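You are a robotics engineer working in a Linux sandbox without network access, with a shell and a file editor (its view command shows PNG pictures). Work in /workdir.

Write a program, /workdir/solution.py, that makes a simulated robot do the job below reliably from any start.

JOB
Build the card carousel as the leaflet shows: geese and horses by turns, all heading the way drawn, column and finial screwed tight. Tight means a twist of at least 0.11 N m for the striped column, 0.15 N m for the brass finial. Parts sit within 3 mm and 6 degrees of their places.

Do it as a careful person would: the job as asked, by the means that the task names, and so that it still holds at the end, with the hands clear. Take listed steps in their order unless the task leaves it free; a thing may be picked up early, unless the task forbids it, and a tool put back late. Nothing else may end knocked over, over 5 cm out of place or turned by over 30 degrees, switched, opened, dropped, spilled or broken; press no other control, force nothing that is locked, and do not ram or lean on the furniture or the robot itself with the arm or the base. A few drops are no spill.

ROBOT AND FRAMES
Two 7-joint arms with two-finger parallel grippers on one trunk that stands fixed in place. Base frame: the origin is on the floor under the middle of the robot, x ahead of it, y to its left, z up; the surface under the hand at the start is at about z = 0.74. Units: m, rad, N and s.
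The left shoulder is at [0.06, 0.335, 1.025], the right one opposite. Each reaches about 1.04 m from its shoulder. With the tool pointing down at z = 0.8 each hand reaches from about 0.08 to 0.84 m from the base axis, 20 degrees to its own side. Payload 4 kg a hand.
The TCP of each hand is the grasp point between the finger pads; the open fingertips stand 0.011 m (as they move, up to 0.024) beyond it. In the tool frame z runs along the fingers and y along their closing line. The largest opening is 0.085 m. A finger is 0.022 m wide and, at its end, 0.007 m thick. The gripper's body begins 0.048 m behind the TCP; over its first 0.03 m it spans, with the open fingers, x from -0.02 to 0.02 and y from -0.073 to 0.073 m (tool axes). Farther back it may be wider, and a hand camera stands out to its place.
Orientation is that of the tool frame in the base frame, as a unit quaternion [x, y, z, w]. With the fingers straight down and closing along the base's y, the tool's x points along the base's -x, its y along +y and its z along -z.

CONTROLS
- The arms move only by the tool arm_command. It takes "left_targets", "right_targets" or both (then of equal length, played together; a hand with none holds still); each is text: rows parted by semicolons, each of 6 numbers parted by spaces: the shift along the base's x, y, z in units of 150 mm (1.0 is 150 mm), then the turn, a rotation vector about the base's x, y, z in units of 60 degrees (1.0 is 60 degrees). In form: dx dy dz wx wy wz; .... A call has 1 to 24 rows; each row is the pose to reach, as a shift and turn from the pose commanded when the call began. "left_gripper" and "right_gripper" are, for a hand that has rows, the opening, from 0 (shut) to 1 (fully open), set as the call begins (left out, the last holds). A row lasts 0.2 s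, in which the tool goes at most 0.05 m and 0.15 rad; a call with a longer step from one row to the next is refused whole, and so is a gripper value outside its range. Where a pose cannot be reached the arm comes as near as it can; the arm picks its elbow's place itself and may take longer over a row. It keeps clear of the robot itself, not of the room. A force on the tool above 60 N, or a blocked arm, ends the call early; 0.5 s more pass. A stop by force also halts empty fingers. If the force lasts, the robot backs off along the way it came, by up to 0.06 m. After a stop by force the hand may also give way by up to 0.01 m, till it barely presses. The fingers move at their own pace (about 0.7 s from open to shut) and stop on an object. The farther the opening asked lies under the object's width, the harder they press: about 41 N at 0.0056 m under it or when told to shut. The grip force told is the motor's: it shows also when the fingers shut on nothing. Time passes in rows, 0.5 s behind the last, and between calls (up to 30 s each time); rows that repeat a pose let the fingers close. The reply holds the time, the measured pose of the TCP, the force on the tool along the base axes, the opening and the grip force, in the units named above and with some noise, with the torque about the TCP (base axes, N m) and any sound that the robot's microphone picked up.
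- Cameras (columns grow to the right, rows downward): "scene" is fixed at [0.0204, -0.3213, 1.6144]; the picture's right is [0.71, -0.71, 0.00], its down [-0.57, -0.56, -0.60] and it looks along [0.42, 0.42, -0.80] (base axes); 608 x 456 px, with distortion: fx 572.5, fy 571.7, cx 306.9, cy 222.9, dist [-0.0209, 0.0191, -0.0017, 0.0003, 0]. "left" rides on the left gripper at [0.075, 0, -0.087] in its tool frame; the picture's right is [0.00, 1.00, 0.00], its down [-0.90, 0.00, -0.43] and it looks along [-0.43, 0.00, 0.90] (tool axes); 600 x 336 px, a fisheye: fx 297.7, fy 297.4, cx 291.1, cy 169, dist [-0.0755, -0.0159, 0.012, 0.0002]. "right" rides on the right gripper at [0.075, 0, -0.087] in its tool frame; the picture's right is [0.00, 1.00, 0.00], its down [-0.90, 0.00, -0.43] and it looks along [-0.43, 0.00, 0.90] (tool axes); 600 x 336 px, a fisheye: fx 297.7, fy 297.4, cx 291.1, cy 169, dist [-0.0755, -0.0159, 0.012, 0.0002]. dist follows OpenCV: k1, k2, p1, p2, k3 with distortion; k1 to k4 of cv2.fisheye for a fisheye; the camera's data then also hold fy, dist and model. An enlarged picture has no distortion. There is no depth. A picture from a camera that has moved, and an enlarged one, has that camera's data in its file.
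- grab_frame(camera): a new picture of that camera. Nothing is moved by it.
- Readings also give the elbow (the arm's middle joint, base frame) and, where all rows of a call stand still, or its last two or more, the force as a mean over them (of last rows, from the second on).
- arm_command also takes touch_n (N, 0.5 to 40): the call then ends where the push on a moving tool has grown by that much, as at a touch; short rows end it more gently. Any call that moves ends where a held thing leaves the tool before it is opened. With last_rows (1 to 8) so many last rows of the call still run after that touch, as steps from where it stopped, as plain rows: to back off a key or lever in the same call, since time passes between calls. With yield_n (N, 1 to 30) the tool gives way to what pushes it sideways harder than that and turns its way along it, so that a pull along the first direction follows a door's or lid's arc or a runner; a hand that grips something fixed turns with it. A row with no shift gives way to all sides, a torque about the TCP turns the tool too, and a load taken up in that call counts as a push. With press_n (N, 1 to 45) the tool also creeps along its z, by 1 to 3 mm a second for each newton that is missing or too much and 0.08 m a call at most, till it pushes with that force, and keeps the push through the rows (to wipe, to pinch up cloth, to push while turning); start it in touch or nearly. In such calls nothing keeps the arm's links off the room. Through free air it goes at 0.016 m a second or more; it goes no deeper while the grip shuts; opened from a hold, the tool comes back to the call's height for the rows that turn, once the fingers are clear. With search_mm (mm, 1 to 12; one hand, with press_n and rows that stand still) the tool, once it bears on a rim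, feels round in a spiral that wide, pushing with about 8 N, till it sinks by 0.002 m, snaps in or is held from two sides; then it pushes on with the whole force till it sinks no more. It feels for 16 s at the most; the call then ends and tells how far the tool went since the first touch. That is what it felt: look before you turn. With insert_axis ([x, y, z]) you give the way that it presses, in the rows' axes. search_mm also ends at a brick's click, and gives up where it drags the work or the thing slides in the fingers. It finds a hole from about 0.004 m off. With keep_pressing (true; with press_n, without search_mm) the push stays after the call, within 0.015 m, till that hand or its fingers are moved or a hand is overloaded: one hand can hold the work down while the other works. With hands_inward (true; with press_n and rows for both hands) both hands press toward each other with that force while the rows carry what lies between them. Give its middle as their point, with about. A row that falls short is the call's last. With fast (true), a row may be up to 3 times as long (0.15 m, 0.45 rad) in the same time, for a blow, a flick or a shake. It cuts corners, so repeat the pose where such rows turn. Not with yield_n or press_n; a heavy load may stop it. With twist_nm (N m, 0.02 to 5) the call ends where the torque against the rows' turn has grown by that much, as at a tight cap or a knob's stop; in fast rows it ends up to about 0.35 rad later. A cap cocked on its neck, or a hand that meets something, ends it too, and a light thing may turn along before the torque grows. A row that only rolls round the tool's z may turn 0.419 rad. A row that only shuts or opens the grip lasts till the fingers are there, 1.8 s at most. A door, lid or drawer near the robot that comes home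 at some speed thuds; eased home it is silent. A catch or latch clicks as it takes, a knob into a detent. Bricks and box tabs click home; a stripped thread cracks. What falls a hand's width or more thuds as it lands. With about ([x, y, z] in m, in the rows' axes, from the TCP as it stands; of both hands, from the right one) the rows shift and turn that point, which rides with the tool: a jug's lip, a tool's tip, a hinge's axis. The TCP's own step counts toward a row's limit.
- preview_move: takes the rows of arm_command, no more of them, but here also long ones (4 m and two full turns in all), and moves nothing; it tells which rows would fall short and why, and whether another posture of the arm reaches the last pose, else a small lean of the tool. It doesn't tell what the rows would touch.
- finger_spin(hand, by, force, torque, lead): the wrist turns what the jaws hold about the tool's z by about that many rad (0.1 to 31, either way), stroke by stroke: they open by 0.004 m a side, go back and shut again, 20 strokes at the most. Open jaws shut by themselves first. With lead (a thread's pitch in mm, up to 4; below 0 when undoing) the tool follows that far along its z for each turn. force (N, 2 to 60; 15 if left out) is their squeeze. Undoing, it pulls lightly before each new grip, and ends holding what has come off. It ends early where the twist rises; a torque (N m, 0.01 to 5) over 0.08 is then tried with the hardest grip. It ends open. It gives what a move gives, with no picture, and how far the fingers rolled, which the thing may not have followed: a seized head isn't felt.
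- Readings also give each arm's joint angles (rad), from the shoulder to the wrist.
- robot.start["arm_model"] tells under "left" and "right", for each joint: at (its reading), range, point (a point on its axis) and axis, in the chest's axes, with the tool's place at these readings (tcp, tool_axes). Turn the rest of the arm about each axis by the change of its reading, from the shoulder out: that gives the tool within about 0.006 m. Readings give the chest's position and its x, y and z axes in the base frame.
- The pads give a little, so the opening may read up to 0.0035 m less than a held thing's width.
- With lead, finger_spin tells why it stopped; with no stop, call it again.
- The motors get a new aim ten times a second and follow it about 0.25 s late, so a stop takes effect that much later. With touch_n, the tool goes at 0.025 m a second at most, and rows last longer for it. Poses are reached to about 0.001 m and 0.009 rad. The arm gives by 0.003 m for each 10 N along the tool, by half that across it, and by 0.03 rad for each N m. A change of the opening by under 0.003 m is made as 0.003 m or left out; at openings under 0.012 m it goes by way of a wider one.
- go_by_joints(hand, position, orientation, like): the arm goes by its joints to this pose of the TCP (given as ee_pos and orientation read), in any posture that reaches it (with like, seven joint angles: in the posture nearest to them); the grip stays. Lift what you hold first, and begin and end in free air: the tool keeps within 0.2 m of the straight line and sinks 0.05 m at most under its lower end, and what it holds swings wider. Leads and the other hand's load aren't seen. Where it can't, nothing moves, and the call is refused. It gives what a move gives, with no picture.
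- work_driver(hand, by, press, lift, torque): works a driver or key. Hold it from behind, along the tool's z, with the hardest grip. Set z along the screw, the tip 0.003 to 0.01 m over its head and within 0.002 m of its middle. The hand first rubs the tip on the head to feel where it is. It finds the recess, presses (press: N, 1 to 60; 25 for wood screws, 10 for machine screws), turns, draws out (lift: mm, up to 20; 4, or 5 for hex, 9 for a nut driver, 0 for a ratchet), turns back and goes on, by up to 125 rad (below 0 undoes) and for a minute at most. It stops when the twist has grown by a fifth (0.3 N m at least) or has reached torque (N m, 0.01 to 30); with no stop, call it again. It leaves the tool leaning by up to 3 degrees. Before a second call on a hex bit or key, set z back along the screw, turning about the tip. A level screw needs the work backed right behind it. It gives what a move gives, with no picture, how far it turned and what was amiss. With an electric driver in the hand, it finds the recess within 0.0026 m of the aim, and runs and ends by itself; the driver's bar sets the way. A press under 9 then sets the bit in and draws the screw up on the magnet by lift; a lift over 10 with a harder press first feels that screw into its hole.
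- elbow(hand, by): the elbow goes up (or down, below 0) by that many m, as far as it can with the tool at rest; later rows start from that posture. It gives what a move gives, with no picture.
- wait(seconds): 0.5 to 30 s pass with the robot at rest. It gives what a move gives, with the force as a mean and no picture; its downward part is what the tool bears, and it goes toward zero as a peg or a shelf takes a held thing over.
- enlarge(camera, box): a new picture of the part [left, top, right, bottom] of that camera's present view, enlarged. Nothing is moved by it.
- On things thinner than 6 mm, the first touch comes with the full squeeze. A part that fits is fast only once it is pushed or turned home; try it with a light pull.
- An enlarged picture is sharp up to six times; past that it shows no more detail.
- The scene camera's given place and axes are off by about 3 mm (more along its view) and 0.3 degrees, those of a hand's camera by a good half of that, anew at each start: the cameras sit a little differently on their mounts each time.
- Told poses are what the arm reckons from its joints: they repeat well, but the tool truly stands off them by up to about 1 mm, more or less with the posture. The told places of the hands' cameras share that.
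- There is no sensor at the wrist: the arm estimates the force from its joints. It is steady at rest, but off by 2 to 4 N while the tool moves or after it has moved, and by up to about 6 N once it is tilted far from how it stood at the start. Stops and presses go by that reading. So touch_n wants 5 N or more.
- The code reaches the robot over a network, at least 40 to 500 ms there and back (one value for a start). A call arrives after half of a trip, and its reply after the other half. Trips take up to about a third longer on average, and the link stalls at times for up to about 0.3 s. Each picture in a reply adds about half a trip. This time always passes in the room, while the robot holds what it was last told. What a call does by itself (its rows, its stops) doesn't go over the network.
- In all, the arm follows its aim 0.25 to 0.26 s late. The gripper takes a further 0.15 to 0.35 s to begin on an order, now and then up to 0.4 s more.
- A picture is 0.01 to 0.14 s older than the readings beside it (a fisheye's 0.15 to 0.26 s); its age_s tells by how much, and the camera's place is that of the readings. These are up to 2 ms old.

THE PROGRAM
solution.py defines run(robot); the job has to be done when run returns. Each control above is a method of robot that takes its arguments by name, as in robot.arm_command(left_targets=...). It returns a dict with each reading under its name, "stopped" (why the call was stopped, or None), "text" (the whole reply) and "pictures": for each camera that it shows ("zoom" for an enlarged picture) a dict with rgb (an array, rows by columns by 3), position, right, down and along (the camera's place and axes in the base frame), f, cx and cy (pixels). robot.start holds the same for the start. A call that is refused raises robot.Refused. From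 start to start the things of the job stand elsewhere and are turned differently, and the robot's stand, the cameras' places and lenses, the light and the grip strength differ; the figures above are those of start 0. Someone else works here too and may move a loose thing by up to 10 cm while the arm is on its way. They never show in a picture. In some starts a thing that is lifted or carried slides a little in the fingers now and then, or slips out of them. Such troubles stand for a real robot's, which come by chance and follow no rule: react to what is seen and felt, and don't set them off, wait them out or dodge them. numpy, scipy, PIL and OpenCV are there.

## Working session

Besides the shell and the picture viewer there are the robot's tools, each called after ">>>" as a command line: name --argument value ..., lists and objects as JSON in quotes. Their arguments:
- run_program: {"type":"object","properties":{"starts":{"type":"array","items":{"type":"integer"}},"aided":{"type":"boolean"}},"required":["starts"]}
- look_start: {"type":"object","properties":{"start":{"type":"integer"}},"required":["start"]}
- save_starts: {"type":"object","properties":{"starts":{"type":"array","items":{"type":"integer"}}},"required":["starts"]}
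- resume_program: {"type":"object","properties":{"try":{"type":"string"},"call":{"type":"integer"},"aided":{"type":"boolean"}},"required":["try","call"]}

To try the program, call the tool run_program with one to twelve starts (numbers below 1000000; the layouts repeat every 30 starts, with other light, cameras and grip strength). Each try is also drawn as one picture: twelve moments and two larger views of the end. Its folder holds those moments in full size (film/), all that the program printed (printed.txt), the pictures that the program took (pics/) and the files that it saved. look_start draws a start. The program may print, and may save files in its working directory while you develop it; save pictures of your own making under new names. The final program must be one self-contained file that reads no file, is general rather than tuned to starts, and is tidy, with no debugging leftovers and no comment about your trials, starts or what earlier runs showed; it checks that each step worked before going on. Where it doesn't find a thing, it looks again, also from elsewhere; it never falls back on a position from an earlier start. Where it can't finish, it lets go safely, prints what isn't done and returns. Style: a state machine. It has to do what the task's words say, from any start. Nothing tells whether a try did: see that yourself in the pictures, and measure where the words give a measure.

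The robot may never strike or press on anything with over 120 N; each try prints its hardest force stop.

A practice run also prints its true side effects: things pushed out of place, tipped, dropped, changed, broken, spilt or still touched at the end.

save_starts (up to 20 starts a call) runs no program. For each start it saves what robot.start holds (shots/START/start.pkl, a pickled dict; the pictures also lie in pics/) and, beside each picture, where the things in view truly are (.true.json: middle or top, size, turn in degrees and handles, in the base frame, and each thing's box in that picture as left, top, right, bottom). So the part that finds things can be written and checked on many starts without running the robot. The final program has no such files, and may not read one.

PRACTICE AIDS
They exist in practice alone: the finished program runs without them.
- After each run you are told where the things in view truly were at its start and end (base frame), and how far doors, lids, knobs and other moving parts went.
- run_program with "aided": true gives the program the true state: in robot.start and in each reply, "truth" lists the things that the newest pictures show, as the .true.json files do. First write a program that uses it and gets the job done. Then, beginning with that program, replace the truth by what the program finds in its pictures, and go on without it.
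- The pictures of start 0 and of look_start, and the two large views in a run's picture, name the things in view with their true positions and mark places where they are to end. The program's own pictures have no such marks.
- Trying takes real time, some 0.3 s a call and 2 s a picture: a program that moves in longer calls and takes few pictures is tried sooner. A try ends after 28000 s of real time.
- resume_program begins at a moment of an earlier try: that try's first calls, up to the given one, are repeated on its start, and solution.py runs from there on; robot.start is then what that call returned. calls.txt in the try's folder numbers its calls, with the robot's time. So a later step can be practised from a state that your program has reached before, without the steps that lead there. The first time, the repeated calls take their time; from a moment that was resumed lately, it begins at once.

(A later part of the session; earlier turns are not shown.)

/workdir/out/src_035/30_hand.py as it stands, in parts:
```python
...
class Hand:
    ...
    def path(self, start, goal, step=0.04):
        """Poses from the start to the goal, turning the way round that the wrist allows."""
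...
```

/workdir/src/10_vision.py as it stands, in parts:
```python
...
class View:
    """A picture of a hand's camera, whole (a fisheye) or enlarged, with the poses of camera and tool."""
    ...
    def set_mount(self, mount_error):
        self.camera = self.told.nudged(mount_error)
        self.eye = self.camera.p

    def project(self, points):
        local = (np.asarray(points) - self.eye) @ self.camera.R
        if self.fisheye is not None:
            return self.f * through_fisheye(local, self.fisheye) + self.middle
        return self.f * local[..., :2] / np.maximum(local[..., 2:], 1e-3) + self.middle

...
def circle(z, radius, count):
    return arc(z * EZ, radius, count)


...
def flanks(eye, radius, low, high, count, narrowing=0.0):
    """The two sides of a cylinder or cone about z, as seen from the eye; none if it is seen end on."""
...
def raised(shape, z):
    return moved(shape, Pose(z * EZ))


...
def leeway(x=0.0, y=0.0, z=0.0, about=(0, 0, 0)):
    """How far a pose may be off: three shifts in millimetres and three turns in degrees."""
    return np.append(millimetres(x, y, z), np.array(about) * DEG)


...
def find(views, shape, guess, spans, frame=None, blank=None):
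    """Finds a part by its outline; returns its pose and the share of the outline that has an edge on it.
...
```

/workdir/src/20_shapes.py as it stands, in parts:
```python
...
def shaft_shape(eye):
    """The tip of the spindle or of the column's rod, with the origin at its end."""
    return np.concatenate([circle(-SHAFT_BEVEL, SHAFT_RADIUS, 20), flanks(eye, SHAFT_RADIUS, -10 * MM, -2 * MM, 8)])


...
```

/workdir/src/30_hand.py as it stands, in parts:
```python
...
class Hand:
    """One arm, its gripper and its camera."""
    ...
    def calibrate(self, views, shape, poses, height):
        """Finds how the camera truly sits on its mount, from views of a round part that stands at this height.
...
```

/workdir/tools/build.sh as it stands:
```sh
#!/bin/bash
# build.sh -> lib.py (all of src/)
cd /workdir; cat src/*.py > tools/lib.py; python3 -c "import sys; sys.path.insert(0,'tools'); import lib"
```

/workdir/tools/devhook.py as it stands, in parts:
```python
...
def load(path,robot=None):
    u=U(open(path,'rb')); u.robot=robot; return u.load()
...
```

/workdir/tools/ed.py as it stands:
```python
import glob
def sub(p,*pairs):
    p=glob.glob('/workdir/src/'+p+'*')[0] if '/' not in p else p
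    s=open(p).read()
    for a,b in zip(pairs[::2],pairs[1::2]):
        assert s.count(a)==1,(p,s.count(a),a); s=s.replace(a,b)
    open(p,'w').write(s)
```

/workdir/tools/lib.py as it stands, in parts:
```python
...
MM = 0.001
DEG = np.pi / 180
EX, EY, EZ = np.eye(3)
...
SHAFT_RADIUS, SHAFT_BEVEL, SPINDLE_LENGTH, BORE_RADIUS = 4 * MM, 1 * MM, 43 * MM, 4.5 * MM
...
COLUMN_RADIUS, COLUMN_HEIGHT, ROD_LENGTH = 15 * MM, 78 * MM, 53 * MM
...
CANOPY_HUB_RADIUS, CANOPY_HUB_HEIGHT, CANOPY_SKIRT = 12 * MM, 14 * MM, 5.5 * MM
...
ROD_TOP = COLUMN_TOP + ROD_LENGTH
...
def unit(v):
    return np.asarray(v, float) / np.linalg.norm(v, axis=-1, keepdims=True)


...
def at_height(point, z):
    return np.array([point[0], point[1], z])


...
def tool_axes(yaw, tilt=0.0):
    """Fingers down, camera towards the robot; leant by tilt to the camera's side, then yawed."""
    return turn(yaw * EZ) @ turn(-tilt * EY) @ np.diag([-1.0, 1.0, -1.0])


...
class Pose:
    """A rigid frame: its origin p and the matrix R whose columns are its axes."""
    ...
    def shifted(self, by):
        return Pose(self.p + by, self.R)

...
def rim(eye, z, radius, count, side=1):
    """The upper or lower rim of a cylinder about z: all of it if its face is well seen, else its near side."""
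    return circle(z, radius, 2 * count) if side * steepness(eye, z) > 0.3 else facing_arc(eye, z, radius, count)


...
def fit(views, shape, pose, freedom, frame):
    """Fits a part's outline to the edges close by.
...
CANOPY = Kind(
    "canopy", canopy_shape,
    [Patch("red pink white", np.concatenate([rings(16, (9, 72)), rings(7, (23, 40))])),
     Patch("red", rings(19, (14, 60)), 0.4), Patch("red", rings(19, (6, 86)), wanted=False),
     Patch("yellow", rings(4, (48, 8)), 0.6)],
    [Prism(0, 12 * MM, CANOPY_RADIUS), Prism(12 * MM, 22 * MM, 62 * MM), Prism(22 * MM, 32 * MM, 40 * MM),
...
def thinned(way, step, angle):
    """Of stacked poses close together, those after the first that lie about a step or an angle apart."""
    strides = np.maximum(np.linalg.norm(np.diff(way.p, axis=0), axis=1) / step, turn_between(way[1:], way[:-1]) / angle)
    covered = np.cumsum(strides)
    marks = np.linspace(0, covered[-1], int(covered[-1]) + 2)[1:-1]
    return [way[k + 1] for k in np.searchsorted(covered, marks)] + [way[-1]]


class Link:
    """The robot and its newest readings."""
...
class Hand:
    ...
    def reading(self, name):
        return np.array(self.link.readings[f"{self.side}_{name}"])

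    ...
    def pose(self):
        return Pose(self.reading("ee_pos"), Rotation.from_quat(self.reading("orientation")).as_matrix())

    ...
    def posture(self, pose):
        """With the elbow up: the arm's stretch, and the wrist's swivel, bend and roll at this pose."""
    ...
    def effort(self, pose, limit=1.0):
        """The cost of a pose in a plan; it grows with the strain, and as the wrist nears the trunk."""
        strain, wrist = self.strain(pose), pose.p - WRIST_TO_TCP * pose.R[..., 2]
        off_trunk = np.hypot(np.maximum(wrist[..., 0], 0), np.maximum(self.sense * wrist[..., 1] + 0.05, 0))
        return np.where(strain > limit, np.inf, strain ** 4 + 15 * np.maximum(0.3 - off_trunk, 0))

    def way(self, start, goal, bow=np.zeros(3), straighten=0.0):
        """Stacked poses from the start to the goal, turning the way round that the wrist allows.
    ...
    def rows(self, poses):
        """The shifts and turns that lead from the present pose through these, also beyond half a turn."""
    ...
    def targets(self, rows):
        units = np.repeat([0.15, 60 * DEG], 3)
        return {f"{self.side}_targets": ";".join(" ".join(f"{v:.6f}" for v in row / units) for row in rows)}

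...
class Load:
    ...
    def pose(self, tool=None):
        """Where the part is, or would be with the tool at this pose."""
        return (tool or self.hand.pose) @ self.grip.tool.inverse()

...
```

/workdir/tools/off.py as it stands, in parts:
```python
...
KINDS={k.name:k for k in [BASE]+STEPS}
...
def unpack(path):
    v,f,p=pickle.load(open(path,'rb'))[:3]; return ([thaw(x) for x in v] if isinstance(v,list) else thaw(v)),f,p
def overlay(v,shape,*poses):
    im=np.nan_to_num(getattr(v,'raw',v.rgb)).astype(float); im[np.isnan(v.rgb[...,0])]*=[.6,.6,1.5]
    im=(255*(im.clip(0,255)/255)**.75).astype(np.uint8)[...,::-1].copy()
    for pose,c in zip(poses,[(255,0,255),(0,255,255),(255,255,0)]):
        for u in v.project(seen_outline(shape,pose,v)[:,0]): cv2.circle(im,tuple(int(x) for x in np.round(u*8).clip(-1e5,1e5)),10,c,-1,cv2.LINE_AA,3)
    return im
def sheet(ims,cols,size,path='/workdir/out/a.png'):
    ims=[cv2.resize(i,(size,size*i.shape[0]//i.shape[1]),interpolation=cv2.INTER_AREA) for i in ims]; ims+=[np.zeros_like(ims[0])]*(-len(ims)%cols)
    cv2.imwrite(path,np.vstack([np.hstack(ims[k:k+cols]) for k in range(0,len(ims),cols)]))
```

```bash
cd /workdir && bash tools/build.sh; ls runs/051_start95/pics | grep zoom.png | sort -n | tail -32 | tr '\n' ' '; cat > tools/x95.py <<'F'
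from off import *
import json
np.set_printoptions(precision=2)
def V(n,run='051_start95'):
    f='runs/%s/pics/%03d_zoom'%(run,n); d=json.load(open(f+'.json')); d['rgb']=cv2.imread(f+'.png')[...,::-1]; v=View(d,np.zeros(6)); v.raw=v.rgb.astype(np.uint8); return v
C=np.array([.501,-.035,0])
if __name__=='__main__':
  ims=[]
  for a,b,c in [(957,958,961),(974,975,978),(999,1000,1004),(1016,1017,1021)]:
    try: va,vb,vc=V(a),V(b),V(c)
    except Exception as e: print(e); continue
    pa,sa=find([va],canopy_shape,Pose(C+CANOPY.seat*EZ),leeway(9,9))
    pb,sb=find([vb],shaft_shape,Pose(at_height(pa.p,ROD_TOP)),leeway(3,3))
    g=Pose(vc.tool.p-.025*EZ)
    pc,sc=find([vc],finial_shape,g,leeway(4,1,4,(1,3,0)))
    pd,sd=find([vc],shaft_shape,Pose(at_height(pa.p,ROD_TOP)),leeway(3,3))
    print('canopy',pa.p*1e3,round(sa,2),'rod',pb.p*1e3,round(sb,2),'tool',vb.tool.p*1e3,round(vb.tool.yaw/DEG),'| finial',pc.p*1e3,round(sc,2),'tool',vc.tool.p*1e3,round(vc.tool.yaw/DEG),'rod',pd.p*1e3,round(sd,2))
    ims+=[overlay(va,canopy_shape,pa),overlay(vb,shaft_shape,pb),overlay(vc,finial_shape,pc)]
  sheet(ims[:6],3,560)
F
cd tools; python x95.py
```

```text
789_zoom.png 800_zoom.png 801_zoom.png 805_zoom.png 828_zoom.png 829_zoom.png 835_zoom.png 841_zoom.png 845_zoom.png 851_zoom.png 904_zoom.png 908_zoom.png 914_zoom.png 922_zoom.png 934_zoom.png 939_zoom.png 947_zoom.png 957_zoom.png 958_zoom.png 961_zoom.png 974_zoom.png 975_zoom.png 978_zoom.png 999_zoom.png 1000_zoom.png 1004_zoom.png 1017_zoom.png 1018_zoom.png 1021_zoom.png 1114_zoom.png 1118_zoom.png 1127_zoom.png canopy [498.05 -34.85 872.  ] 0.43 rod [498.71 -35.81 930.5 ] 0.75 tool [439.75 -62.26 967.93] -182 | finial [497.76 -36.27 957.8 ] 0.9 tool [500.08 -36.21 981.95] -182 rod [498.13 -34.84 930.5 ] 0.83
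canopy [502.36 -34.88 872.  ] 0.45 rod [502.35 -34.57 930.5 ] 0.89 tool [538.26  19.97 968.03] 29 | finial [502.31 -34.   952.94] 0.91 tool [499.51 -35.29 978.91] 28 rod [499.05 -36.61 930.5 ] 0.61
canopy [499.31 -33.67 872.  ] 0.54 rod [501.21 -33.13 930.5 ] 0.78 tool [455.4   15.31 967.9 ] -257 | finial [499.89 -30.79 956.14] 0.81 tool [500.11 -32.   981.44] -257 rod [499.56 -33.43 930.5 ] 0.83
[Errno 2] No such file or directory: 'runs/051_start95/pics/1016_zoom.json'
```

```bash
cd /workdir && ls runs/051_start95/pics | grep zoom.png | sort -n | head -14 | tr '\n' ' '; cat > tools/x95b.py <<'F'
from x95 import *
import x95
ns=sorted(int(os.path.basename(f)[:-9]) for f in glob.glob('runs/051_start95/pics/*_zoom.png'))
h=Hand.__new__(Hand); h.side='left'
views=[V(n) for n in ns[:6]]
poses=[find([v],base_shape,Pose([.499,-.036,MAT_Z]),leeway(9,9,7,(.6,.6,0)))[0] for v in views]
print([round(v.tool.yaw/DEG) for v in views],[v.tool.p*1e3 for v in views])
b=h.calibrate(views,base_shape,poses,MAT_Z); print(b.p*1e3,h.mount_error[:3]*1e3,h.mount_error[3:]/DEG)
def W(n): v=V(n); v.set_mount(h.mount_error); return v
ims=[]
for a,b,c in [(957,958,961),(974,975,978),(999,1000,1004),(1017,1018,1021)]:
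    va,vb,vc=W(a),W(b),W(c)
    pa,sa=find([va],canopy_shape,Pose(C+CANOPY.seat*EZ),leeway(9,9))
    pb,sb=find([vb],shaft_shape,Pose(at_height(pa.p,ROD_TOP)),leeway(3,3))
    ph,sh=find([vb],lambda e:circle(CANOPY_HEIGHT,CANOPY_HUB_RADIUS,24),pa,leeway(3,3))
    g=Pose(vc.tool.p-.025*EZ)
    pc,sc=find([vc],finial_shape,g,leeway(4,1,4,(1,3,0)))
    pd,sd=find([vc],shaft_shape,Pose(at_height(pa.p,ROD_TOP)),leeway(3,3))
    print('canopy',pa.p*1e3,round(sa,2),'hub',ph.p*1e3,round(sh,2),'rod',pb.p*1e3,round(sb,2),round(vb.tool.yaw/DEG),'\n   finial',pc.p*1e3,round(sc,2),round(pc.lean/DEG,1),'tool',vc.tool.p*1e3,round(vc.tool.yaw/DEG),'rod',pd.p*1e3,round(sd,2))
    ims+=[overlay(va,canopy_shape,pa),overlay(vb,shaft_shape,pb),overlay(vc,finial_shape,pc)]
sheet(ims[:6],3,560)
F
cd tools; python x95b.py
```

```text
051_zoom.png 055_zoom.png 060_zoom.png 064_zoom.png 069_zoom.png 073_zoom.png 081_zoom.png 085_zoom.png 090_zoom.png 094_zoom.png 099_zoom.png 103_zoom.png 108_zoom.png 112_zoom.png [20, 46, -268, -212, -156, -100] [array([509.29, -29.33, 880.95]), array([490.86, -40.67, 882.79]), array([498.43, -21.47, 881.31]), array([488.41, -26.25, 882.53]), array([487.87, -38.58, 880.94]), array([504.61,   3.58, 876.36])]
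[498.59 -35.98 749.09] [-0.29 -3.03  1.2 ] [ 0.03 -0.03 -0.01]
canopy [500.76 -35.4  872.  ] 0.73 hub [500.65 -35.43 872.  ] 0.79 rod [501.31 -36.15 930.5 ] 0.81 -182 
   finial [500.04 -35.99 955.38] 0.9 1.0 tool [500.08 -36.21 981.95] -182 rod [501.76 -34.59 930.5 ] 0.75
canopy [499.84 -35.79 872.  ] 0.72 hub [499.64 -35.52 872.  ] 0.62 rod [499.95 -35.59 930.5 ] 0.89 29 
   finial [500.46 -35.41 950.53] 0.91 3.9 tool [499.51 -35.29 978.91] 28 rod [496.13 -38.51 930.5 ] 0.64
canopy [499.81 -36.32 872.  ] 0.64 hub [501.32 -35.44 872.  ] 0.88 rod [501.59 -35.67 930.5 ] 0.97 -257 
   finial [500.76 -32.89 953.71] 0.8 4.5 tool [500.11 -32.   981.44] -257 rod [500.7  -36.62 930.5 ] 0.75
canopy [499.74 -36.07 872.  ] 0.56 hub [499.7  -35.54 872.  ] 0.83 rod [499.9 -35.7 930.5] 0.92 28 
   finial [499.51 -35.65 953.27] 0.87 0.3 tool [497.86 -35.97 981.33] 28 rod [499.67 -35.97 930.5 ] 0.75
```

View /workdir/out/a.png

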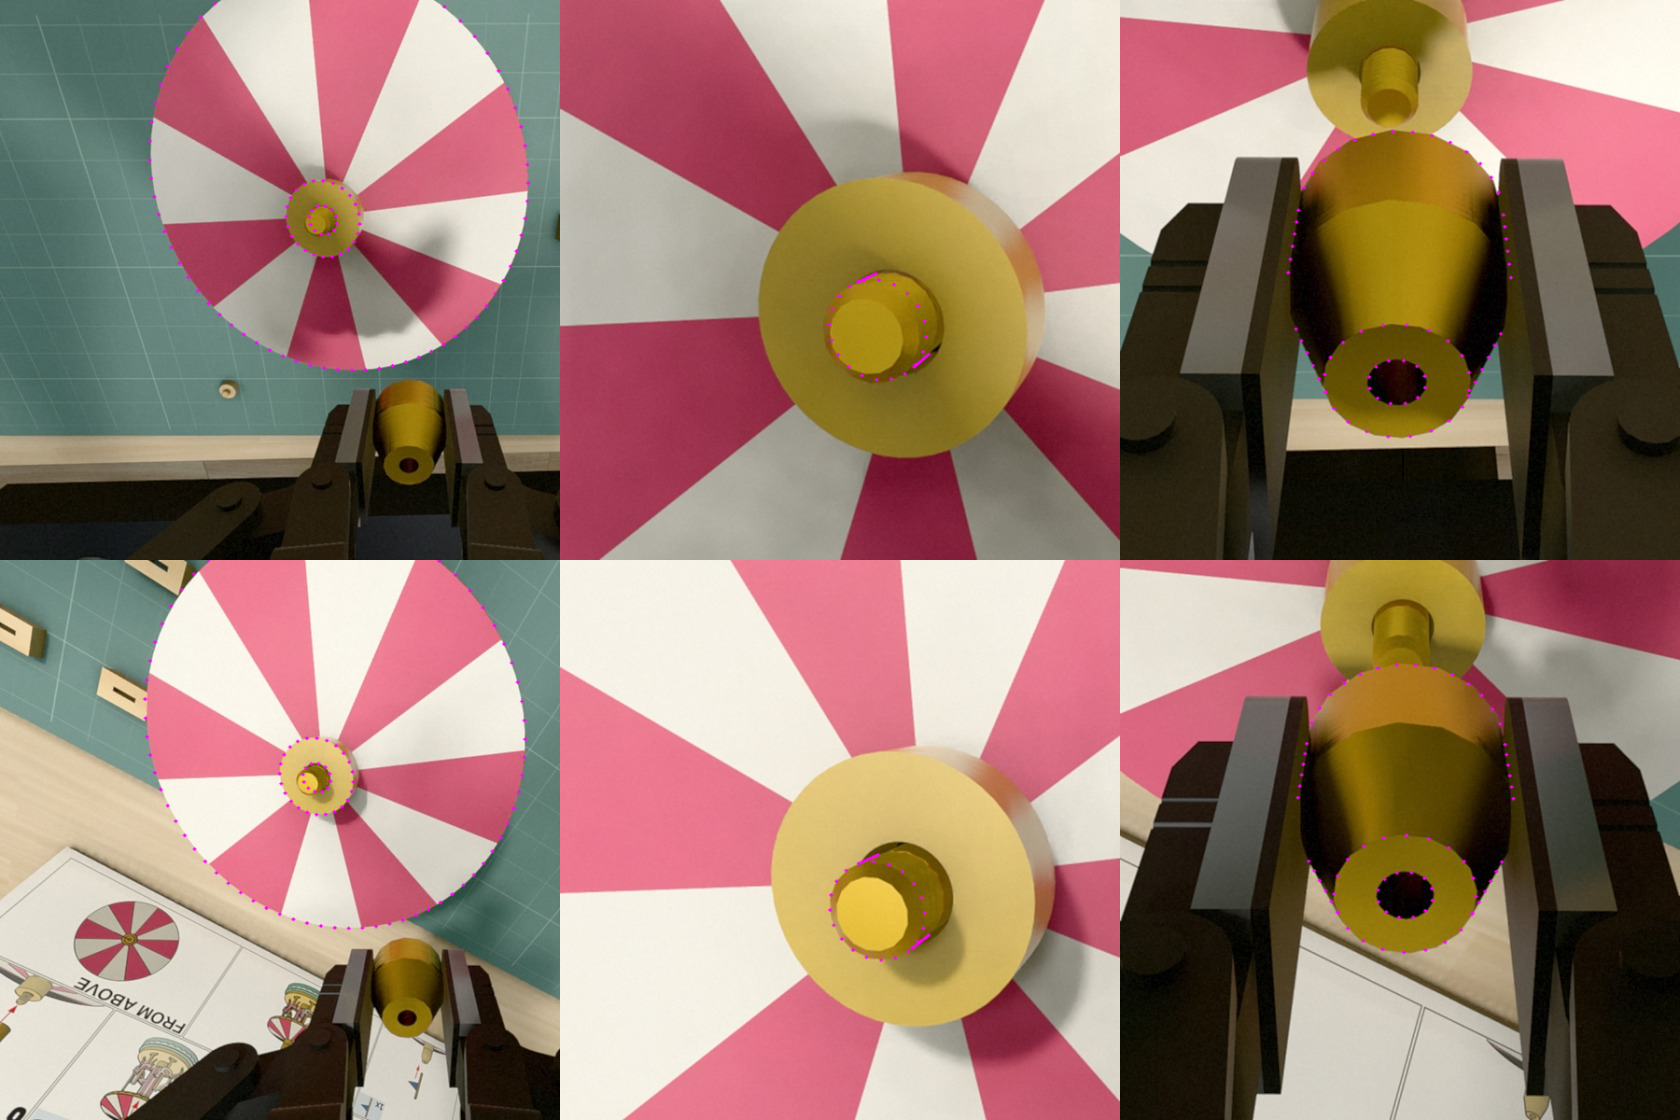

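```bash
cd /workdir && cat > tools/xm.py <<'F'
from off import *
np.set_printoptions(precision=2)
files=sorted(f for k in('washer','deck','column','canopy','finial') for f in glob.glob('runs/04[3-9]_*/f*_%s_measure_mouth.pkl'%k)+glob.glob('runs/05*/f*_%s_measure_mouth.pkl'%k))
print(len(files))
def new(eye): return np.concatenate([circle(0,SHAFT_RADIUS-SHAFT_BEVEL,16),shaft_shape(eye)])
ims=[]
for f in files:
    vs,g,p=unpack(f); kind=KINDS[f.split('_')[-3]]
    up=CANOPY_SKIRT if kind is CANOPY else 0
    a,sa=find(vs,raised(shaft_shape,up),g,leeway(3,3)); b,sb=find(vs,raised(new,up),g,leeway(3,3))
    d=np.linalg.norm(a.p-b.p)*1e3
    print(f[5:-18],'%.2f %.2f d %.2f'%(sa,sb,d),'from guess',(b.p-g.p)[:2]*1e3) if d>.2 or sb<.65 else None
    if d>.25 or sb<.6:
        im=overlay(vs[0],raised(new,up),a,b); u=vs[0].project(b.p+up*EZ).astype(int); im=np.pad(im,((100,100),(100,100),(0,0)))[u[1]:u[1]+200,u[0]:u[0]+200]; ims.append(im)
sheet(ims[:24],6,280)
F
cd tools; time python xm.py
```

```text
87
043_start49/f021_washer 0.97 0.81 d 0.32 from guess [-0.45  0.46]
043_start49/f030_deck 0.92 0.75 d 0.64 from guess [-0.37 -0.5 ]
043_start49/f040_column 0.94 0.77 d 0.69 from guess [0.28 1.12]
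043_start50/f017_washer 0.94 0.79 d 0.34 from guess [ 0.02 -0.09]
043_start50/f029_deck 0.72 0.62 d 0.02 from guess [-0.29 -0.97]
043_start51/f017_washer 0.92 0.73 d 0.63 from guess [0.04 0.47]
043_start51/f026_deck 0.92 0.69 d 0.56 from guess [-0.61  0.62]
043_start51/f039_column 0.92 0.75 d 0.43 from guess [-0.37 -0.54]
043_start52/f017_washer 0.86 0.71 d 0.48 from guess [-0.36  0.03]
043_start52/f026_deck 0.58 0.65 d 0.76 from guess [-0.84  0.74]
043_start52/f039_column 0.86 0.77 d 0.40 from guess [ 0.44 -0.5 ]
043_start53/f017_washer 0.89 0.79 d 0.36 from guess [-0.26  0.14]
043_start53/f026_deck 0.92 0.69 d 0.60 from guess [-0.13  0.13]
046_start54/f017_washer 0.89 0.75 d 0.51 from guess [ 0.04 -0.05]
046_start54/f024_washer 0.89 0.79 d 0.63 from guess [ 0.86 -0.07]
046_start54/f033_deck 0.89 0.71 d 0.61 from guess [-0.61 -0.14]
046_start54/f046_column 0.94 0.75 d 0.40 from guess [-0.73 -0.02]
046_start55/f018_washer 0.92 0.71 d 0.46 from guess [0.07 0.  ]
046_start55/f027_deck 0.92 0.65 d 0.64 from guess [ 0.01 -0.16]
046_start55/f067_deck 0.89 0.73 d 0.65 from guess [ 0.67 -0.06]
046_start55/f078_column 0.92 0.69 d 0.37 from guess [-0.1   0.38]
046_start56/f016_washer 0.89 0.77 d 0.39 from guess [-0.03  0.56]
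046_start56/f025_deck 0.78 0.71 d 0.61 from guess [ 0.06 -0.06]
046_start56/f042_column 0.89 0.75 d 0.40 from guess [ 0.61 -0.05]
046_start57/f017_washer 0.92 0.79 d 0.43 from guess [-0.19  0.09]
046_start57/f026_deck 0.53 0.67 d 0.62 from guess [-0.33 -0.43]
046_start57/f046_column 0.86 0.75 d 0.40 from guess [ 0.71 -0.09]
046_start58/f018_washer 0.92 0.77 d 0.35 from guess [-0.63 -0.23]
046_start59/f017_washer 0.69 0.71 d 0.53 from guess [0.1  0.03]
046_start59/f033_deck 0.69 0.54 d 0.07 from guess [ 0.99 -0.33]
046_start59/f042_column 0.92 0.75 d 0.32 from guess [-0.21 -0.09]
049_start62/f017_washer 0.86 0.69 d 0.43 from guess [-0.03 -0.22]
049_start62/f026_deck 0.97 0.73 d 0.61 from guess [0.24 0.48]
049_start62/f040_column 0.89 0.77 d 0.71 from guess [-0.82 -0.52]
049_start62/f158_canopy 0.89 0.77 d 0.39 from guess [-0.18  0.88]
049_start62/f184_finial 0.72 0.96 d 0.41 from guess [ 0.18 -0.84]
049_start63/f017_washer 0.97 0.69 d 0.41 from guess [-0.06 -0.01]
049_start63/f026_deck 0.94 0.73 d 0.66 from guess [ 0.52 -0.03]
049_start63/f039_column 0.83 0.77 d 0.38 from guess [-0.77 -0.12]
049_start63/f121_canopy 0.89 0.83 d 0.29 from guess [1.05 0.2 ]
049_start63/f131_finial 0.64 0.87 d 0.68 from guess [ 0.07 -0.27]
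049_start64/f017_washer 0.58 0.77 d 0.42 from guess [-0.11 -0.21]
049_start64/f029_deck 0.58 0.69 d 0.74 from guess [0.26 0.14]
049_start64/f042_column 0.78 0.67 d 0.34 from guess [ 0.61 -0.41]
049_start64/f125_canopy 0.89 0.79 d 0.26 from guess [-0.2  -0.78]
049_start68/f017_washer 0.86 0.73 d 0.45 from guess [0.04 0.19]
049_start68/f026_deck 0.64 0.73 d 0.65 from guess [-0.11 -0.15]
049_start68/f039_column 0.83 0.71 d 0.77 from guess [0.45 0.38]
049_start68/f133_canopy 0.89 0.79 d 0.35 from guess [-0.06 -0.52]
049_start74/f017_washer 0.92 0.69 d 0.43 from guess [-0.59  0.62]
049_start74/f026_deck 0.94 0.73 d 0.59 from guess [-0.04 -0.35]
049_start74/f035_column 0.89 0.75 d 0.69 from guess [0.86 0.52]
049_start88/f018_washer 0.89 0.83 d 0.44 from guess [-0.32 -0.29]
049_start88/f027_deck 0.53 0.62 d 1.60 from guess [-3.02  1.87]
049_start88/f041_column 0.61 0.71 d 2.87 from guess [-0.59 -0.01]
049_start88/f044_column 0.78 0.65 d 0.84 from guess [-0.73 -0.12]
049_start88/f135_finial 0.58 0.92 d 0.72 from guess [-0.23 -0.56]
050_start63/f018_washer 0.94 0.75 d 0.39 from guess [-0.03  0.23]
050_start63/f027_deck 0.81 0.73 d 0.79 from guess [ 0.83 -0.27]
050_start63/f040_column 0.92 0.79 d 0.40 from guess [-0.31  0.28]
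050_start63/f050_canopy 0.92 0.79 d 0.26 from guess [ 0.15 -0.05]
050_start63/f059_finial 0.78 0.83 d 0.86 from guess [ 0.11 -0.09]
050_start68/f037_deck 0.94 0.69 d 0.61 from guess [-0.01 -0.31]
050_start68/f051_column 0.78 0.73 d 0.71 from guess [ 0.53 -0.  ]
050_start73/f017_washer 0.92 0.77 d 0.44 from guess [0.1  0.26]
050_start73/f026_deck 0.83 0.69 d 0.60 from guess [-0.41 -0.52]
050_start73/f035_column 0.89 0.75 d 0.40 from guess [ 0.58 -0.29]
050_start73/f061_finial 0.81 0.96 d 0.67 from guess [-0.53  0.23]
050_start89/f017_washer 0.92 0.77 d 0.48 from guess [ 0.44 -0.02]
050_start89/f026_deck 0.72 0.71 d 0.63 from guess [-0.5  0.2]
050_start89/f035_column 0.81 0.73 d 0.41 from guess [ 0.2  -0.63]
050_start89/f046_canopy 0.92 0.79 d 0.34 from guess [-0.36 -0.29]
050_start89/f056_finial 0.83 0.96 d 0.58 from guess [-0.57 -0.12]
real	0m20.288s
user	0m18.673s
sys	0m1.666s
```

View /workdir/out/a.png

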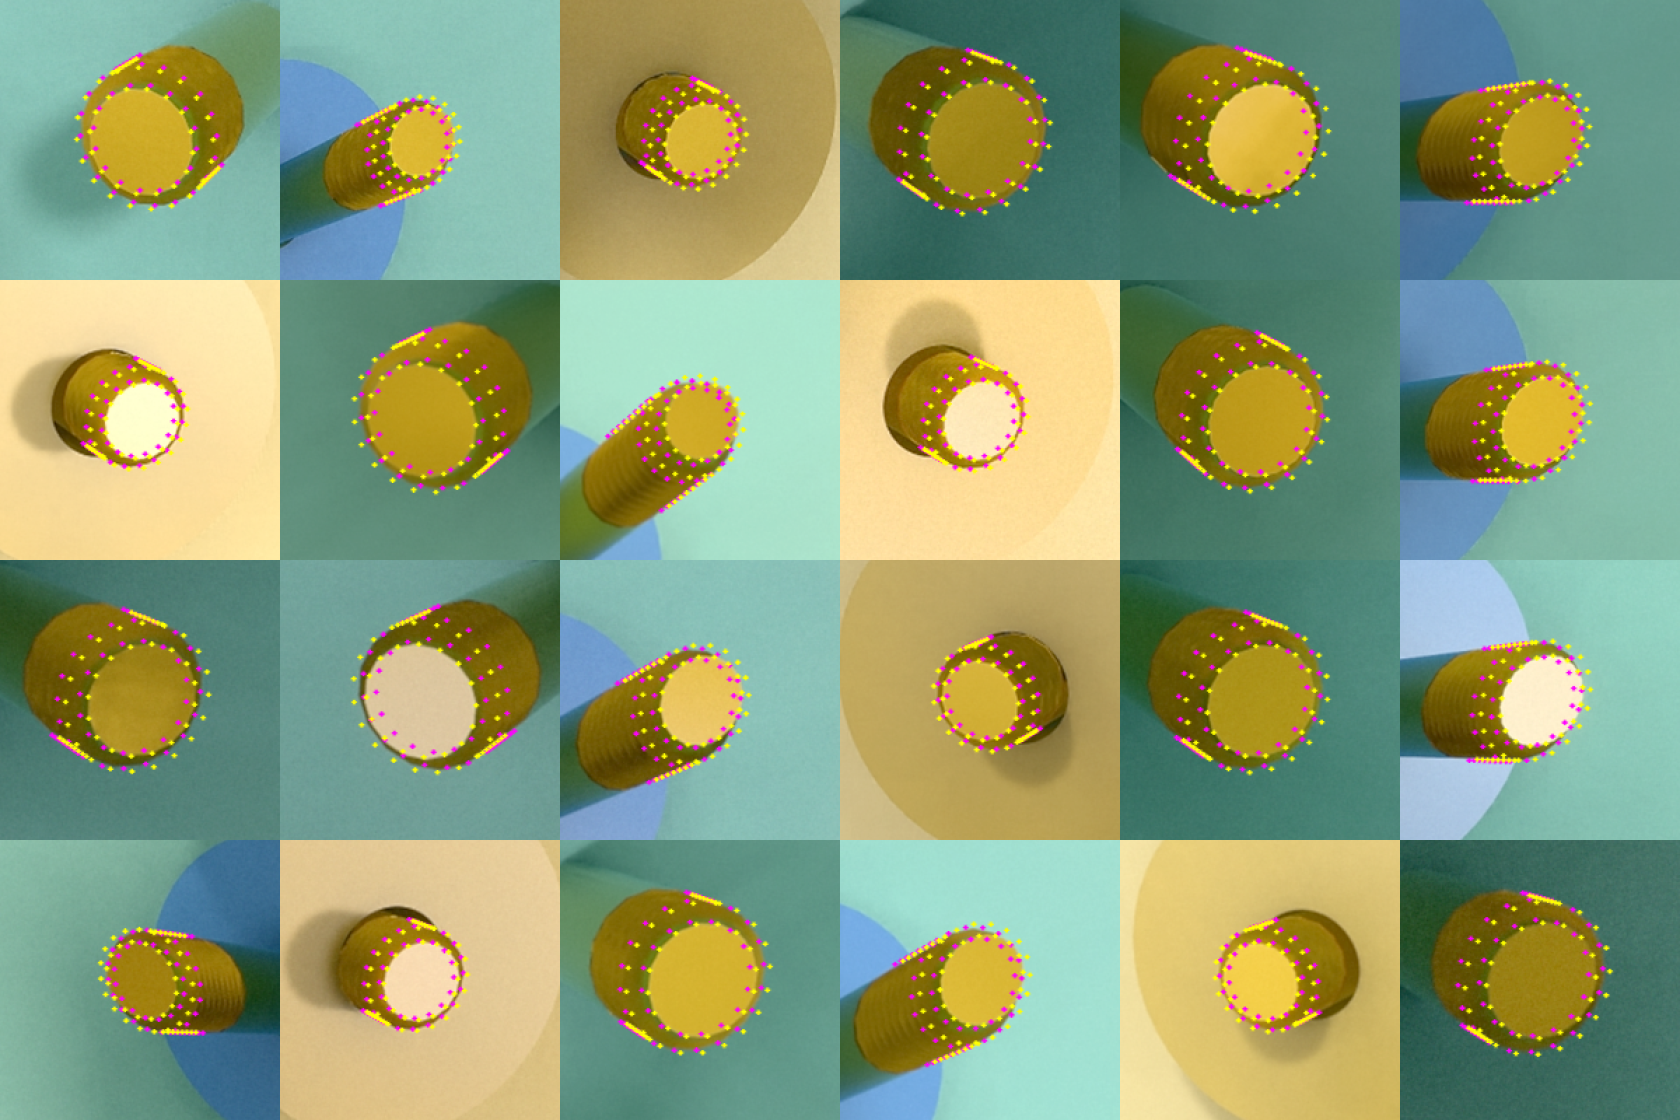

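```bash
cd /workdir && cat > tools/xm2.py <<'F'
from off import *
np.set_printoptions(precision=2)
files=sorted(f for k in('washer','deck','column','canopy','finial') for f in glob.glob('runs/04[3-9]_*/f*_%s_measure_mouth.pkl'%k)+glob.glob('runs/05*/f*_%s_measure_mouth.pkl'%k))
def mk(r,h,R=4,lo=10): return lambda eye: np.concatenate([circle(0,r*MM,20),circle(-h*MM,R*MM,20),flanks(eye,R*MM,-lo*MM,-(h+.5)*MM,8)])
cases=[]
for f in files:
    vs,g,p=unpack(f); kind=KINDS[f.split('_')[-3]]; up=CANOPY_SKIRT if kind is CANOPY else 0
    g=g.shifted(up*EZ); b,_=find(vs,mk(3,1),g,leeway(3,3)); cases.append((kind.name,vs,g,b))
for r,h,R in [(3,1,4),(3,1.5,4),(3,2,4),(3,2.5,4),(3,3,4),(2.8,2,4),(2.9,2,4),(3.1,2,4),(2.9,2,3.9),(2.8,1.5,4),(2.8,1.2,4)]:
    S={}
    for k,vs,g,b in cases: S.setdefault(k,[]).append(fit(vs,mk(r,h,R),b,leeway(1,1),b)[1])
    print(r,h,R,{k:(round(np.mean(v),2),round(np.min(v),2)) for k,v in S.items()})
F
cd tools; time python xm2.py | sed 's/np.float64//g'
```

```text
3 1 4 {'washer': ((0.75), (0.68)), 'deck': ((0.72), (0.66)), 'column': ((0.75), (0.68)), 'canopy': ((0.79), (0.73)), 'finial': ((0.92), (0.8))}
3 1.5 4 {'washer': ((0.83), (0.71)), 'deck': ((0.76), (0.71)), 'column': ((0.85), (0.77)), 'canopy': ((0.93), (0.89)), 'finial': ((0.93), (0.86))}
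3 2 4 {'washer': ((0.93), (0.88)), 'deck': ((0.93), (0.84)), 'column': ((0.91), (0.82)), 'canopy': ((0.95), (0.91)), 'finial': ((0.91), (0.82))}
3 2.5 4 {'washer': ((0.93), (0.86)), 'deck': ((0.93), (0.84)), 'column': ((0.9), (0.79)), 'canopy': ((0.82), (0.75)), 'finial': ((0.87), (0.77))}
3 3 4 {'washer': ((0.92), (0.88)), 'deck': ((0.85), (0.79)), 'column': ((0.89), (0.77)), 'canopy': ((0.82), (0.79)), 'finial': ((0.8), (0.68))}
2.8 2 4 {'washer': ((0.76), (0.71)), 'deck': ((0.75), (0.55)), 'column': ((0.71), (0.61)), 'canopy': ((0.74), (0.68)), 'finial': ((0.7), (0.57))}
2.9 2 4 {'washer': ((0.91), (0.79)), 'deck': ((0.9), (0.77)), 'column': ((0.85), (0.7)), 'canopy': ((0.89), (0.8)), 'finial': ((0.89), (0.71))}
3.1 2 4 {'washer': ((0.87), (0.75)), 'deck': ((0.84), (0.59)), 'column': ((0.87), (0.79)), 'canopy': ((0.92), (0.86)), 'finial': ((0.89), (0.79))}
2.9 2 3.9 {'washer': ((0.92), (0.8)), 'deck': ((0.89), (0.82)), 'column': ((0.88), (0.71)), 'canopy': ((0.91), (0.8)), 'finial': ((0.81), (0.59))}
2.8 1.5 4 {'washer': ((0.77), (0.73)), 'deck': ((0.73), (0.46)), 'column': ((0.72), (0.64)), 'canopy': ((0.76), (0.73)), 'finial': ((0.74), (0.64))}
2.8 1.2 4 {'washer': ((0.76), (0.7)), 'deck': ((0.66), (0.43)), 'column': ((0.72), (0.66)), 'canopy': ((0.76), (0.71)), 'finial': ((0.75), (0.66))}
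real	0m25.695s
user	0m24.775s
sys	0m1.076s
```

```bash
cd /workdir && grep -n "SHAFT_BEVEL\|shaft_shape" src/*.py; sed -n 1,9p src/20_shapes.py; sed -n 24,46p src/20_shapes.py; cat >> tools/xm2.py <<'F'
F
cat > tools/xm3.py <<'F'
from off import *
np.set_printoptions(precision=2)
files=sorted(f for k in('washer','deck','column','canopy','finial') for f in glob.glob('runs/04[3-9]_*/f*_%s_measure_mouth.pkl'%k)+glob.glob('runs/05*/f*_%s_measure_mouth.pkl'%k))
def mk(r,h,R=4,lo=10): return lambda eye: np.concatenate([circle(0,r*MM,20),circle(-h*MM,R*MM,20),flanks(eye,R*MM,-lo*MM,-(h+.5)*MM,8)])
S={}
for f in files:
    vs,g,p=unpack(f); kind=KINDS[f.split('_')[-3]]; up=CANOPY_SKIRT if kind is CANOPY else 0
    g=g.shifted(up*EZ); b,s=find(vs,mk(3,2),g,leeway(3,3)); c,s2=find(vs,mk(3,2),g,leeway(3,3,4))
    d=g.p-vs[0].eye; u=unit(at_height(d,0)); t=np.hypot(d[0],d[1])/-d[2]
    S.setdefault(kind.name,[]).append([(b.p-g.p)@u*1e3,(p.p-g.p)@u*1e3,(b.p-g.p)@np.cross(EZ,u)*1e3,t,s,(c.p-g.p)[2]*1e3])
for k,v in S.items(): print(k,len(v),'along new/old, across, tan, sup, dz',np.median(v,0),'sd',np.std(v,0),np.min(v,0)[4])
F
cd tools; python xm3.py
```

```text
src/00_head.py:34:SHAFT_RADIUS, SHAFT_BEVEL, SPINDLE_LENGTH, BORE_RADIUS = 4 * MM, 1 * MM, 43 * MM, 4.5 * MM
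src/20_shapes.py:10:def shaft_shape(eye):
src/20_shapes.py:12:    return np.concatenate([circle(-SHAFT_BEVEL, SHAFT_RADIUS, 20), flanks(eye, SHAFT_RADIUS, -10 * MM, -2 * MM, 8)])
src/20_shapes.py:40:    tip = COLUMN_HEIGHT + ROD_LENGTH - SHAFT_BEVEL
src/25_kinds.py:185:    grips=grips(2 * WASHER_RADIUS, 0.3 * MM, 0, (0,)), socket=shaft_shape, mouth=SPINDLE_TOP)
src/25_kinds.py:194:    socket=shaft_shape, mouth=SPINDLE_TOP)
src/25_kinds.py:210:    socket=shaft_shape, mouth=SPINDLE_TOP, twist=0.11, overrun=15 * DEG)
src/25_kinds.py:224:    socket=raised(shaft_shape, CANOPY_SKIRT), mouth=ROD_TOP - CANOPY_SKIRT)
src/25_kinds.py:234:    socket=shaft_shape, mouth=ROD_TOP, twist=0.15, overrun=100 * DEG)


# ---------------------------------------------------------------- the parts' shapes
# A part's origin is the middle of its foot, and its z points up as it is mounted.

def base_shape(eye):
    return circle(BASE_HEIGHT - BASE_BEVEL, BASE_RADIUS, 120)



# The figures' seats in the deck's frame: they head anticlockwise, as seen from above.
SEATS = [Pose(SLOT_CIRCLE * heading(angle) + (DECK_HEIGHT - TAB_LENGTH) * EZ).spun(angle + np.pi / 2)
         for angle in degrees(0, 360, 60)]


def disc_shape(eye):
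    """The deck without its slots."""
    hub_top = DECK_HEIGHT + DECK_HUB_HEIGHT
    return np.concatenate([circle(DECK_HEIGHT, DECK_RADIUS, 70), circle(hub_top, DECK_HUB_RADIUS, 24)])


deck_shape = joined(disc_shape, *[moved(slot_shape, seat) for seat in SEATS])


def column_shape(eye):
    tip = COLUMN_HEIGHT + ROD_LENGTH - SHAFT_BEVEL
    hidden = np.clip(-COLUMN_RADIUS * steepness(eye, COLUMN_HEIGHT), 0, 40 * MM)
    return np.concatenate([rim(eye, 0, COLUMN_RADIUS, 12, -1), flanks(eye, COLUMN_RADIUS, 0, COLUMN_HEIGHT, 16),
                           rim(eye, COLUMN_HEIGHT, COLUMN_RADIUS, 12), rim(eye, tip, SHAFT_RADIUS, 6),
                           flanks(eye, SHAFT_RADIUS, COLUMN_HEIGHT + hidden + 2 * MM, tip - MM, 10)])


washer 22 along new/old, across, tan, sup, dz [-0.17 -0.62  0.07  0.27  0.95 -1.42] sd [0.31 0.33 0.25 0.02 0.04 0.6 ] 0.875
deck 22 along new/old, across, tan, sup, dz [-0.43 -0.99 -0.13  0.48  0.93 -1.86] sd [0.73 0.39 0.32 0.06 0.03 1.01] 0.8571428571428571
column 19 along new/old, across, tan, sup, dz [ 0.15 -0.25  0.43  0.28  0.91 -0.52] sd [0.47 0.83 0.47 0.01 0.03 0.53] 0.8214285714285714
canopy 13 along new/old, across, tan, sup, dz [ 0.18 -0.23  0.01  0.52  0.96 -0.45] sd [0.76 0.76 0.38 0.05 0.02 0.75] 0.9107142857142857
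finial 11 along new/old, across, tan, sup, dz [-0.13 -0.67 -0.24  0.27  0.91  0.19] sd [0.25 0.45 0.43 0.11 0.05 0.8 ] 0.8214285714285714
```

```bash
cd /workdir && cat > /tmp/e.py <<'F'
import sys; sys.path.insert(0,'/workdir/tools')
from ed import sub
sub('00_head','SHAFT_RADIUS, SHAFT_BEVEL, SPINDLE_LENGTH, BORE_RADIUS = 4 * MM, 1 * MM, 43 * MM, 4.5 * MM','SHAFT_RADIUS, TIP_RADIUS, SHAFT_BEVEL, SPINDLE_LENGTH, BORE_RADIUS = 4 * MM, 3 * MM, 2 * MM, 43 * MM, 4.5 * MM')
sub('20_shapes','''    return np.concatenate([circle(-SHAFT_BEVEL, SHAFT_RADIUS, 20), flanks(eye, SHAFT_RADIUS, -10 * MM, -2 * MM, 8)])''','''    return np.concatenate([circle(0, TIP_RADIUS, 20), circle(-SHAFT_BEVEL, SHAFT_RADIUS, 20),
                           flanks(eye, SHAFT_RADIUS, -10 * MM, -SHAFT_BEVEL, 8)])''',
'    tip = COLUMN_HEIGHT + ROD_LENGTH - SHAFT_BEVEL\n','    tip = COLUMN_HEIGHT + ROD_LENGTH\n',
'rim(eye, tip, SHAFT_RADIUS, 6)','rim(eye, tip, TIP_RADIUS, 6)','tip - MM, 10)','tip - SHAFT_BEVEL, 10)')
F
python /tmp/e.py; bash tools/build.sh; sed -n 1070,1100p runs/051_start95/calls.txt | tr '\n' ';'
cat > solution.py <<'F'
import sys,os; sys.path.insert(0,'/workdir/tools')
import lib
from lib import *
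np.set_printoptions(precision=2,suppress=True,linewidth=200)
def run(robot):
    r=robot.wait(seconds=0.5)
    link=Link.__new__(Link); link.robot=robot; link.readings=r
    def hand(side):
        h=Hand.__new__(Hand); h.link,h.side,h.sense,h.astray,h.mount_error=link,side,1 if side=='left' else -1,False,np.zeros(6)
        h.rest = Pose([0.38, 0.56 * h.sense, 1.05], tool_axes(170 * DEG * h.sense)); return h
    L,R=hand('left'),hand('right')
    def show(h): print(h.side,h.pose.p*1000,'z',h.pose.R[:,2],'x',h.pose.R[:,0],'q',h.reading('joint angles'),'elbow',h.reading('elbow'),'w',h.width,'posture',np.array(h.posture(h.pose)),'effort',h.effort(h.pose))
    show(L); show(R)
    def pv(poses): print('  ->',robot.preview_move(**R.targets(R.rows(poses)))['text'][:700])
    pv([R.pose]); pv([R.pose.shifted(.03*EZ)]); pv([R.pose.shifted(.1*EZ)]); pv([R.pose.shifted(.05*EX)])
    w=R.way(R.pose,R.rest); pv(thinned(w,.06,.25)[:24])
    print([ (k,j['range']) for k,j in enumerate(robot.start.get('arm_model',{}).get('right',{}).get('joints',[]))])
F
```

```text
1070 1369.0 s arm_command;1071 1371.0 s arm_command;1072 1371.8 s preview_move;1073 1372.6 s preview_move;1074 1372.8 s preview_move;1075 1372.8 s preview_move;1076 1372.9 s preview_move;1077 1373.0 s preview_move;1078 1373.1 s preview_move;1079 1373.3 s preview_move;1080 1373.4 s preview_move;1081 1373.5 s preview_move;1082 1373.8 s preview_move;1083 1373.9 s preview_move;1084 1374.0 s preview_move;1085 1374.1 s preview_move;1086 1375.8 s arm_command;1087 1378.1 s arm_command;1088 1378.9 s go_by_joints;1089 1381.5 s arm_command;1090 1381.7 s preview_move;1091 1381.8 s preview_move;1092 1381.9 s preview_move;1093 1382.2 s preview_move;1094 1382.3 s preview_move;1095 1382.5 s preview_move;1096 1382.7 s preview_move;1097 1382.8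 s preview_move;1098 1382.9 s preview_move;1099 1383.1 s preview_move;1100 1383.1 s preview_move;
```

>>> resume_program --try "051_start95" --call 1089 --aided true

```text
start 95: the program ran to its end; ended at 1380 s after 6 calls; force stops 1, the hardest at 97 N; side effects: none; picture: runs/062_start95/film.png
truly, at the start (base frame, m): carousel base middle [0.499, -0.036, 0.78], turned -92.0 degrees; plastic washer middle [0.338, 0.104, 0.759], turned -92.0 degrees; carousel deck middle [0.332, 0.234, 0.762], turned -161.0 degrees; carousel goose middle [0.469, -0.19, 0.801], turned -92.0 degrees; carousel horse middle [0.467, -0.265, 0.801], turned -92.0 degrees; carousel goose middle [0.545, -0.342, 0.801], turned -92.0 degrees; carousel horse middle [0.549, -0.193, 0.801], turned -92.0 degrees; carousel goose middle [0.547, -0.267, 0.801], turned -92.0 degrees; carousel horse middle [0.465, -0.34, 0.801], turned -92.0 degrees; striped canopy middle [0.573, 0.218, 0.773], turned 5.0 degrees; pennant flag middle [0.356, -0.284, 0.777], turned -92.0 degrees; striped column middle [0.665, 0.024, 0.755], turned 144.0 degrees; brass finial middle [0.41, -0.226, 0.762], turned -170.0 degrees; carousel project board middle [0.444, -0.034, 0.751], turned -92.0 degrees; tree layer middle [0.576, -0.615, 0.799], turned -90.0 degrees; scalloped mount middle [0.624, -0.615, 0.799], turned -90.0 degrees
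truly, at the end (base frame, m): carousel base middle [0.491, -0.1, 0.78], turned -99.0 degrees; carousel deck middle [0.491, -0.099, 0.786], turned 83.0 degrees; striped canopy middle [0.491, -0.1, 0.896], turned -62.0 degrees; pennant flag middle [0.356, -0.285, 0.777], turned -92.0 degrees; striped column middle [0.491, -0.1, 0.866], turned 153.0 degrees; brass finial middle [0.342, 0.228, 0.761], turned -61.0 degrees; carousel project board middle [0.444, -0.035, 0.751], turned -92.0 degrees
left [ 442.4  230.8 1082.6] z [ 0.01 -0.1  -1.  ] x [-0.78 -0.63  0.05] q [-2.36 -0.26 -2.28  1.53 -0.29  1.44  2.56] elbow [0.13 0.24 1.43] w 0.0864 posture [ 0.53 -0.1   1.39  2.28] effort 0.22819337775214688
right [408.2 263.3 893.8] z [ 0.25  0.31 -0.92] x [0.22 0.9  0.37] q [-1.74 -0.86 -2.4   1.3  -0.73  0.81  0.75] elbow [ 0.1  -0.01  1.29] w 0.0 posture [ 0.59 -0.12  0.67 -0.14] effort 0.06341823486433325
  -> every row is in reach
  -> right hand would fall short: row 1 (row 1: the arm would meet the other arm; short by 0.03 m and 0.0 rad; no clear posture reaches the last pose from here; it does with the tool turned by [0.244, -0.07, 0.052] rad about the base axes)
  -> right hand would fall short: row 1 (row 1: the arm would meet the other arm; short by 0.1 m and 0.0 rad; no clear posture reaches the last pose from here; it does with the tool turned by [0.14, -0.227, -0.035] rad about the base axes)
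  -> right hand would fall short: row 1 (row 1: the arm would meet the other arm; short by 0.05 m and 0.0 rad; no clear posture reaches the last pose from here; it does with the tool turned by [0.209, 0.105, 0.105] rad about the base axes)
  -> right hand would fall short: row 1, 2, 3, 4, 5, 6, 7, 8, 9, 10, 11, 12, 13, 14 (row 1: the arm would meet the other arm; short by 0.06 m and 0.07 rad; another posture of the arm reaches the last pose)
[]
```

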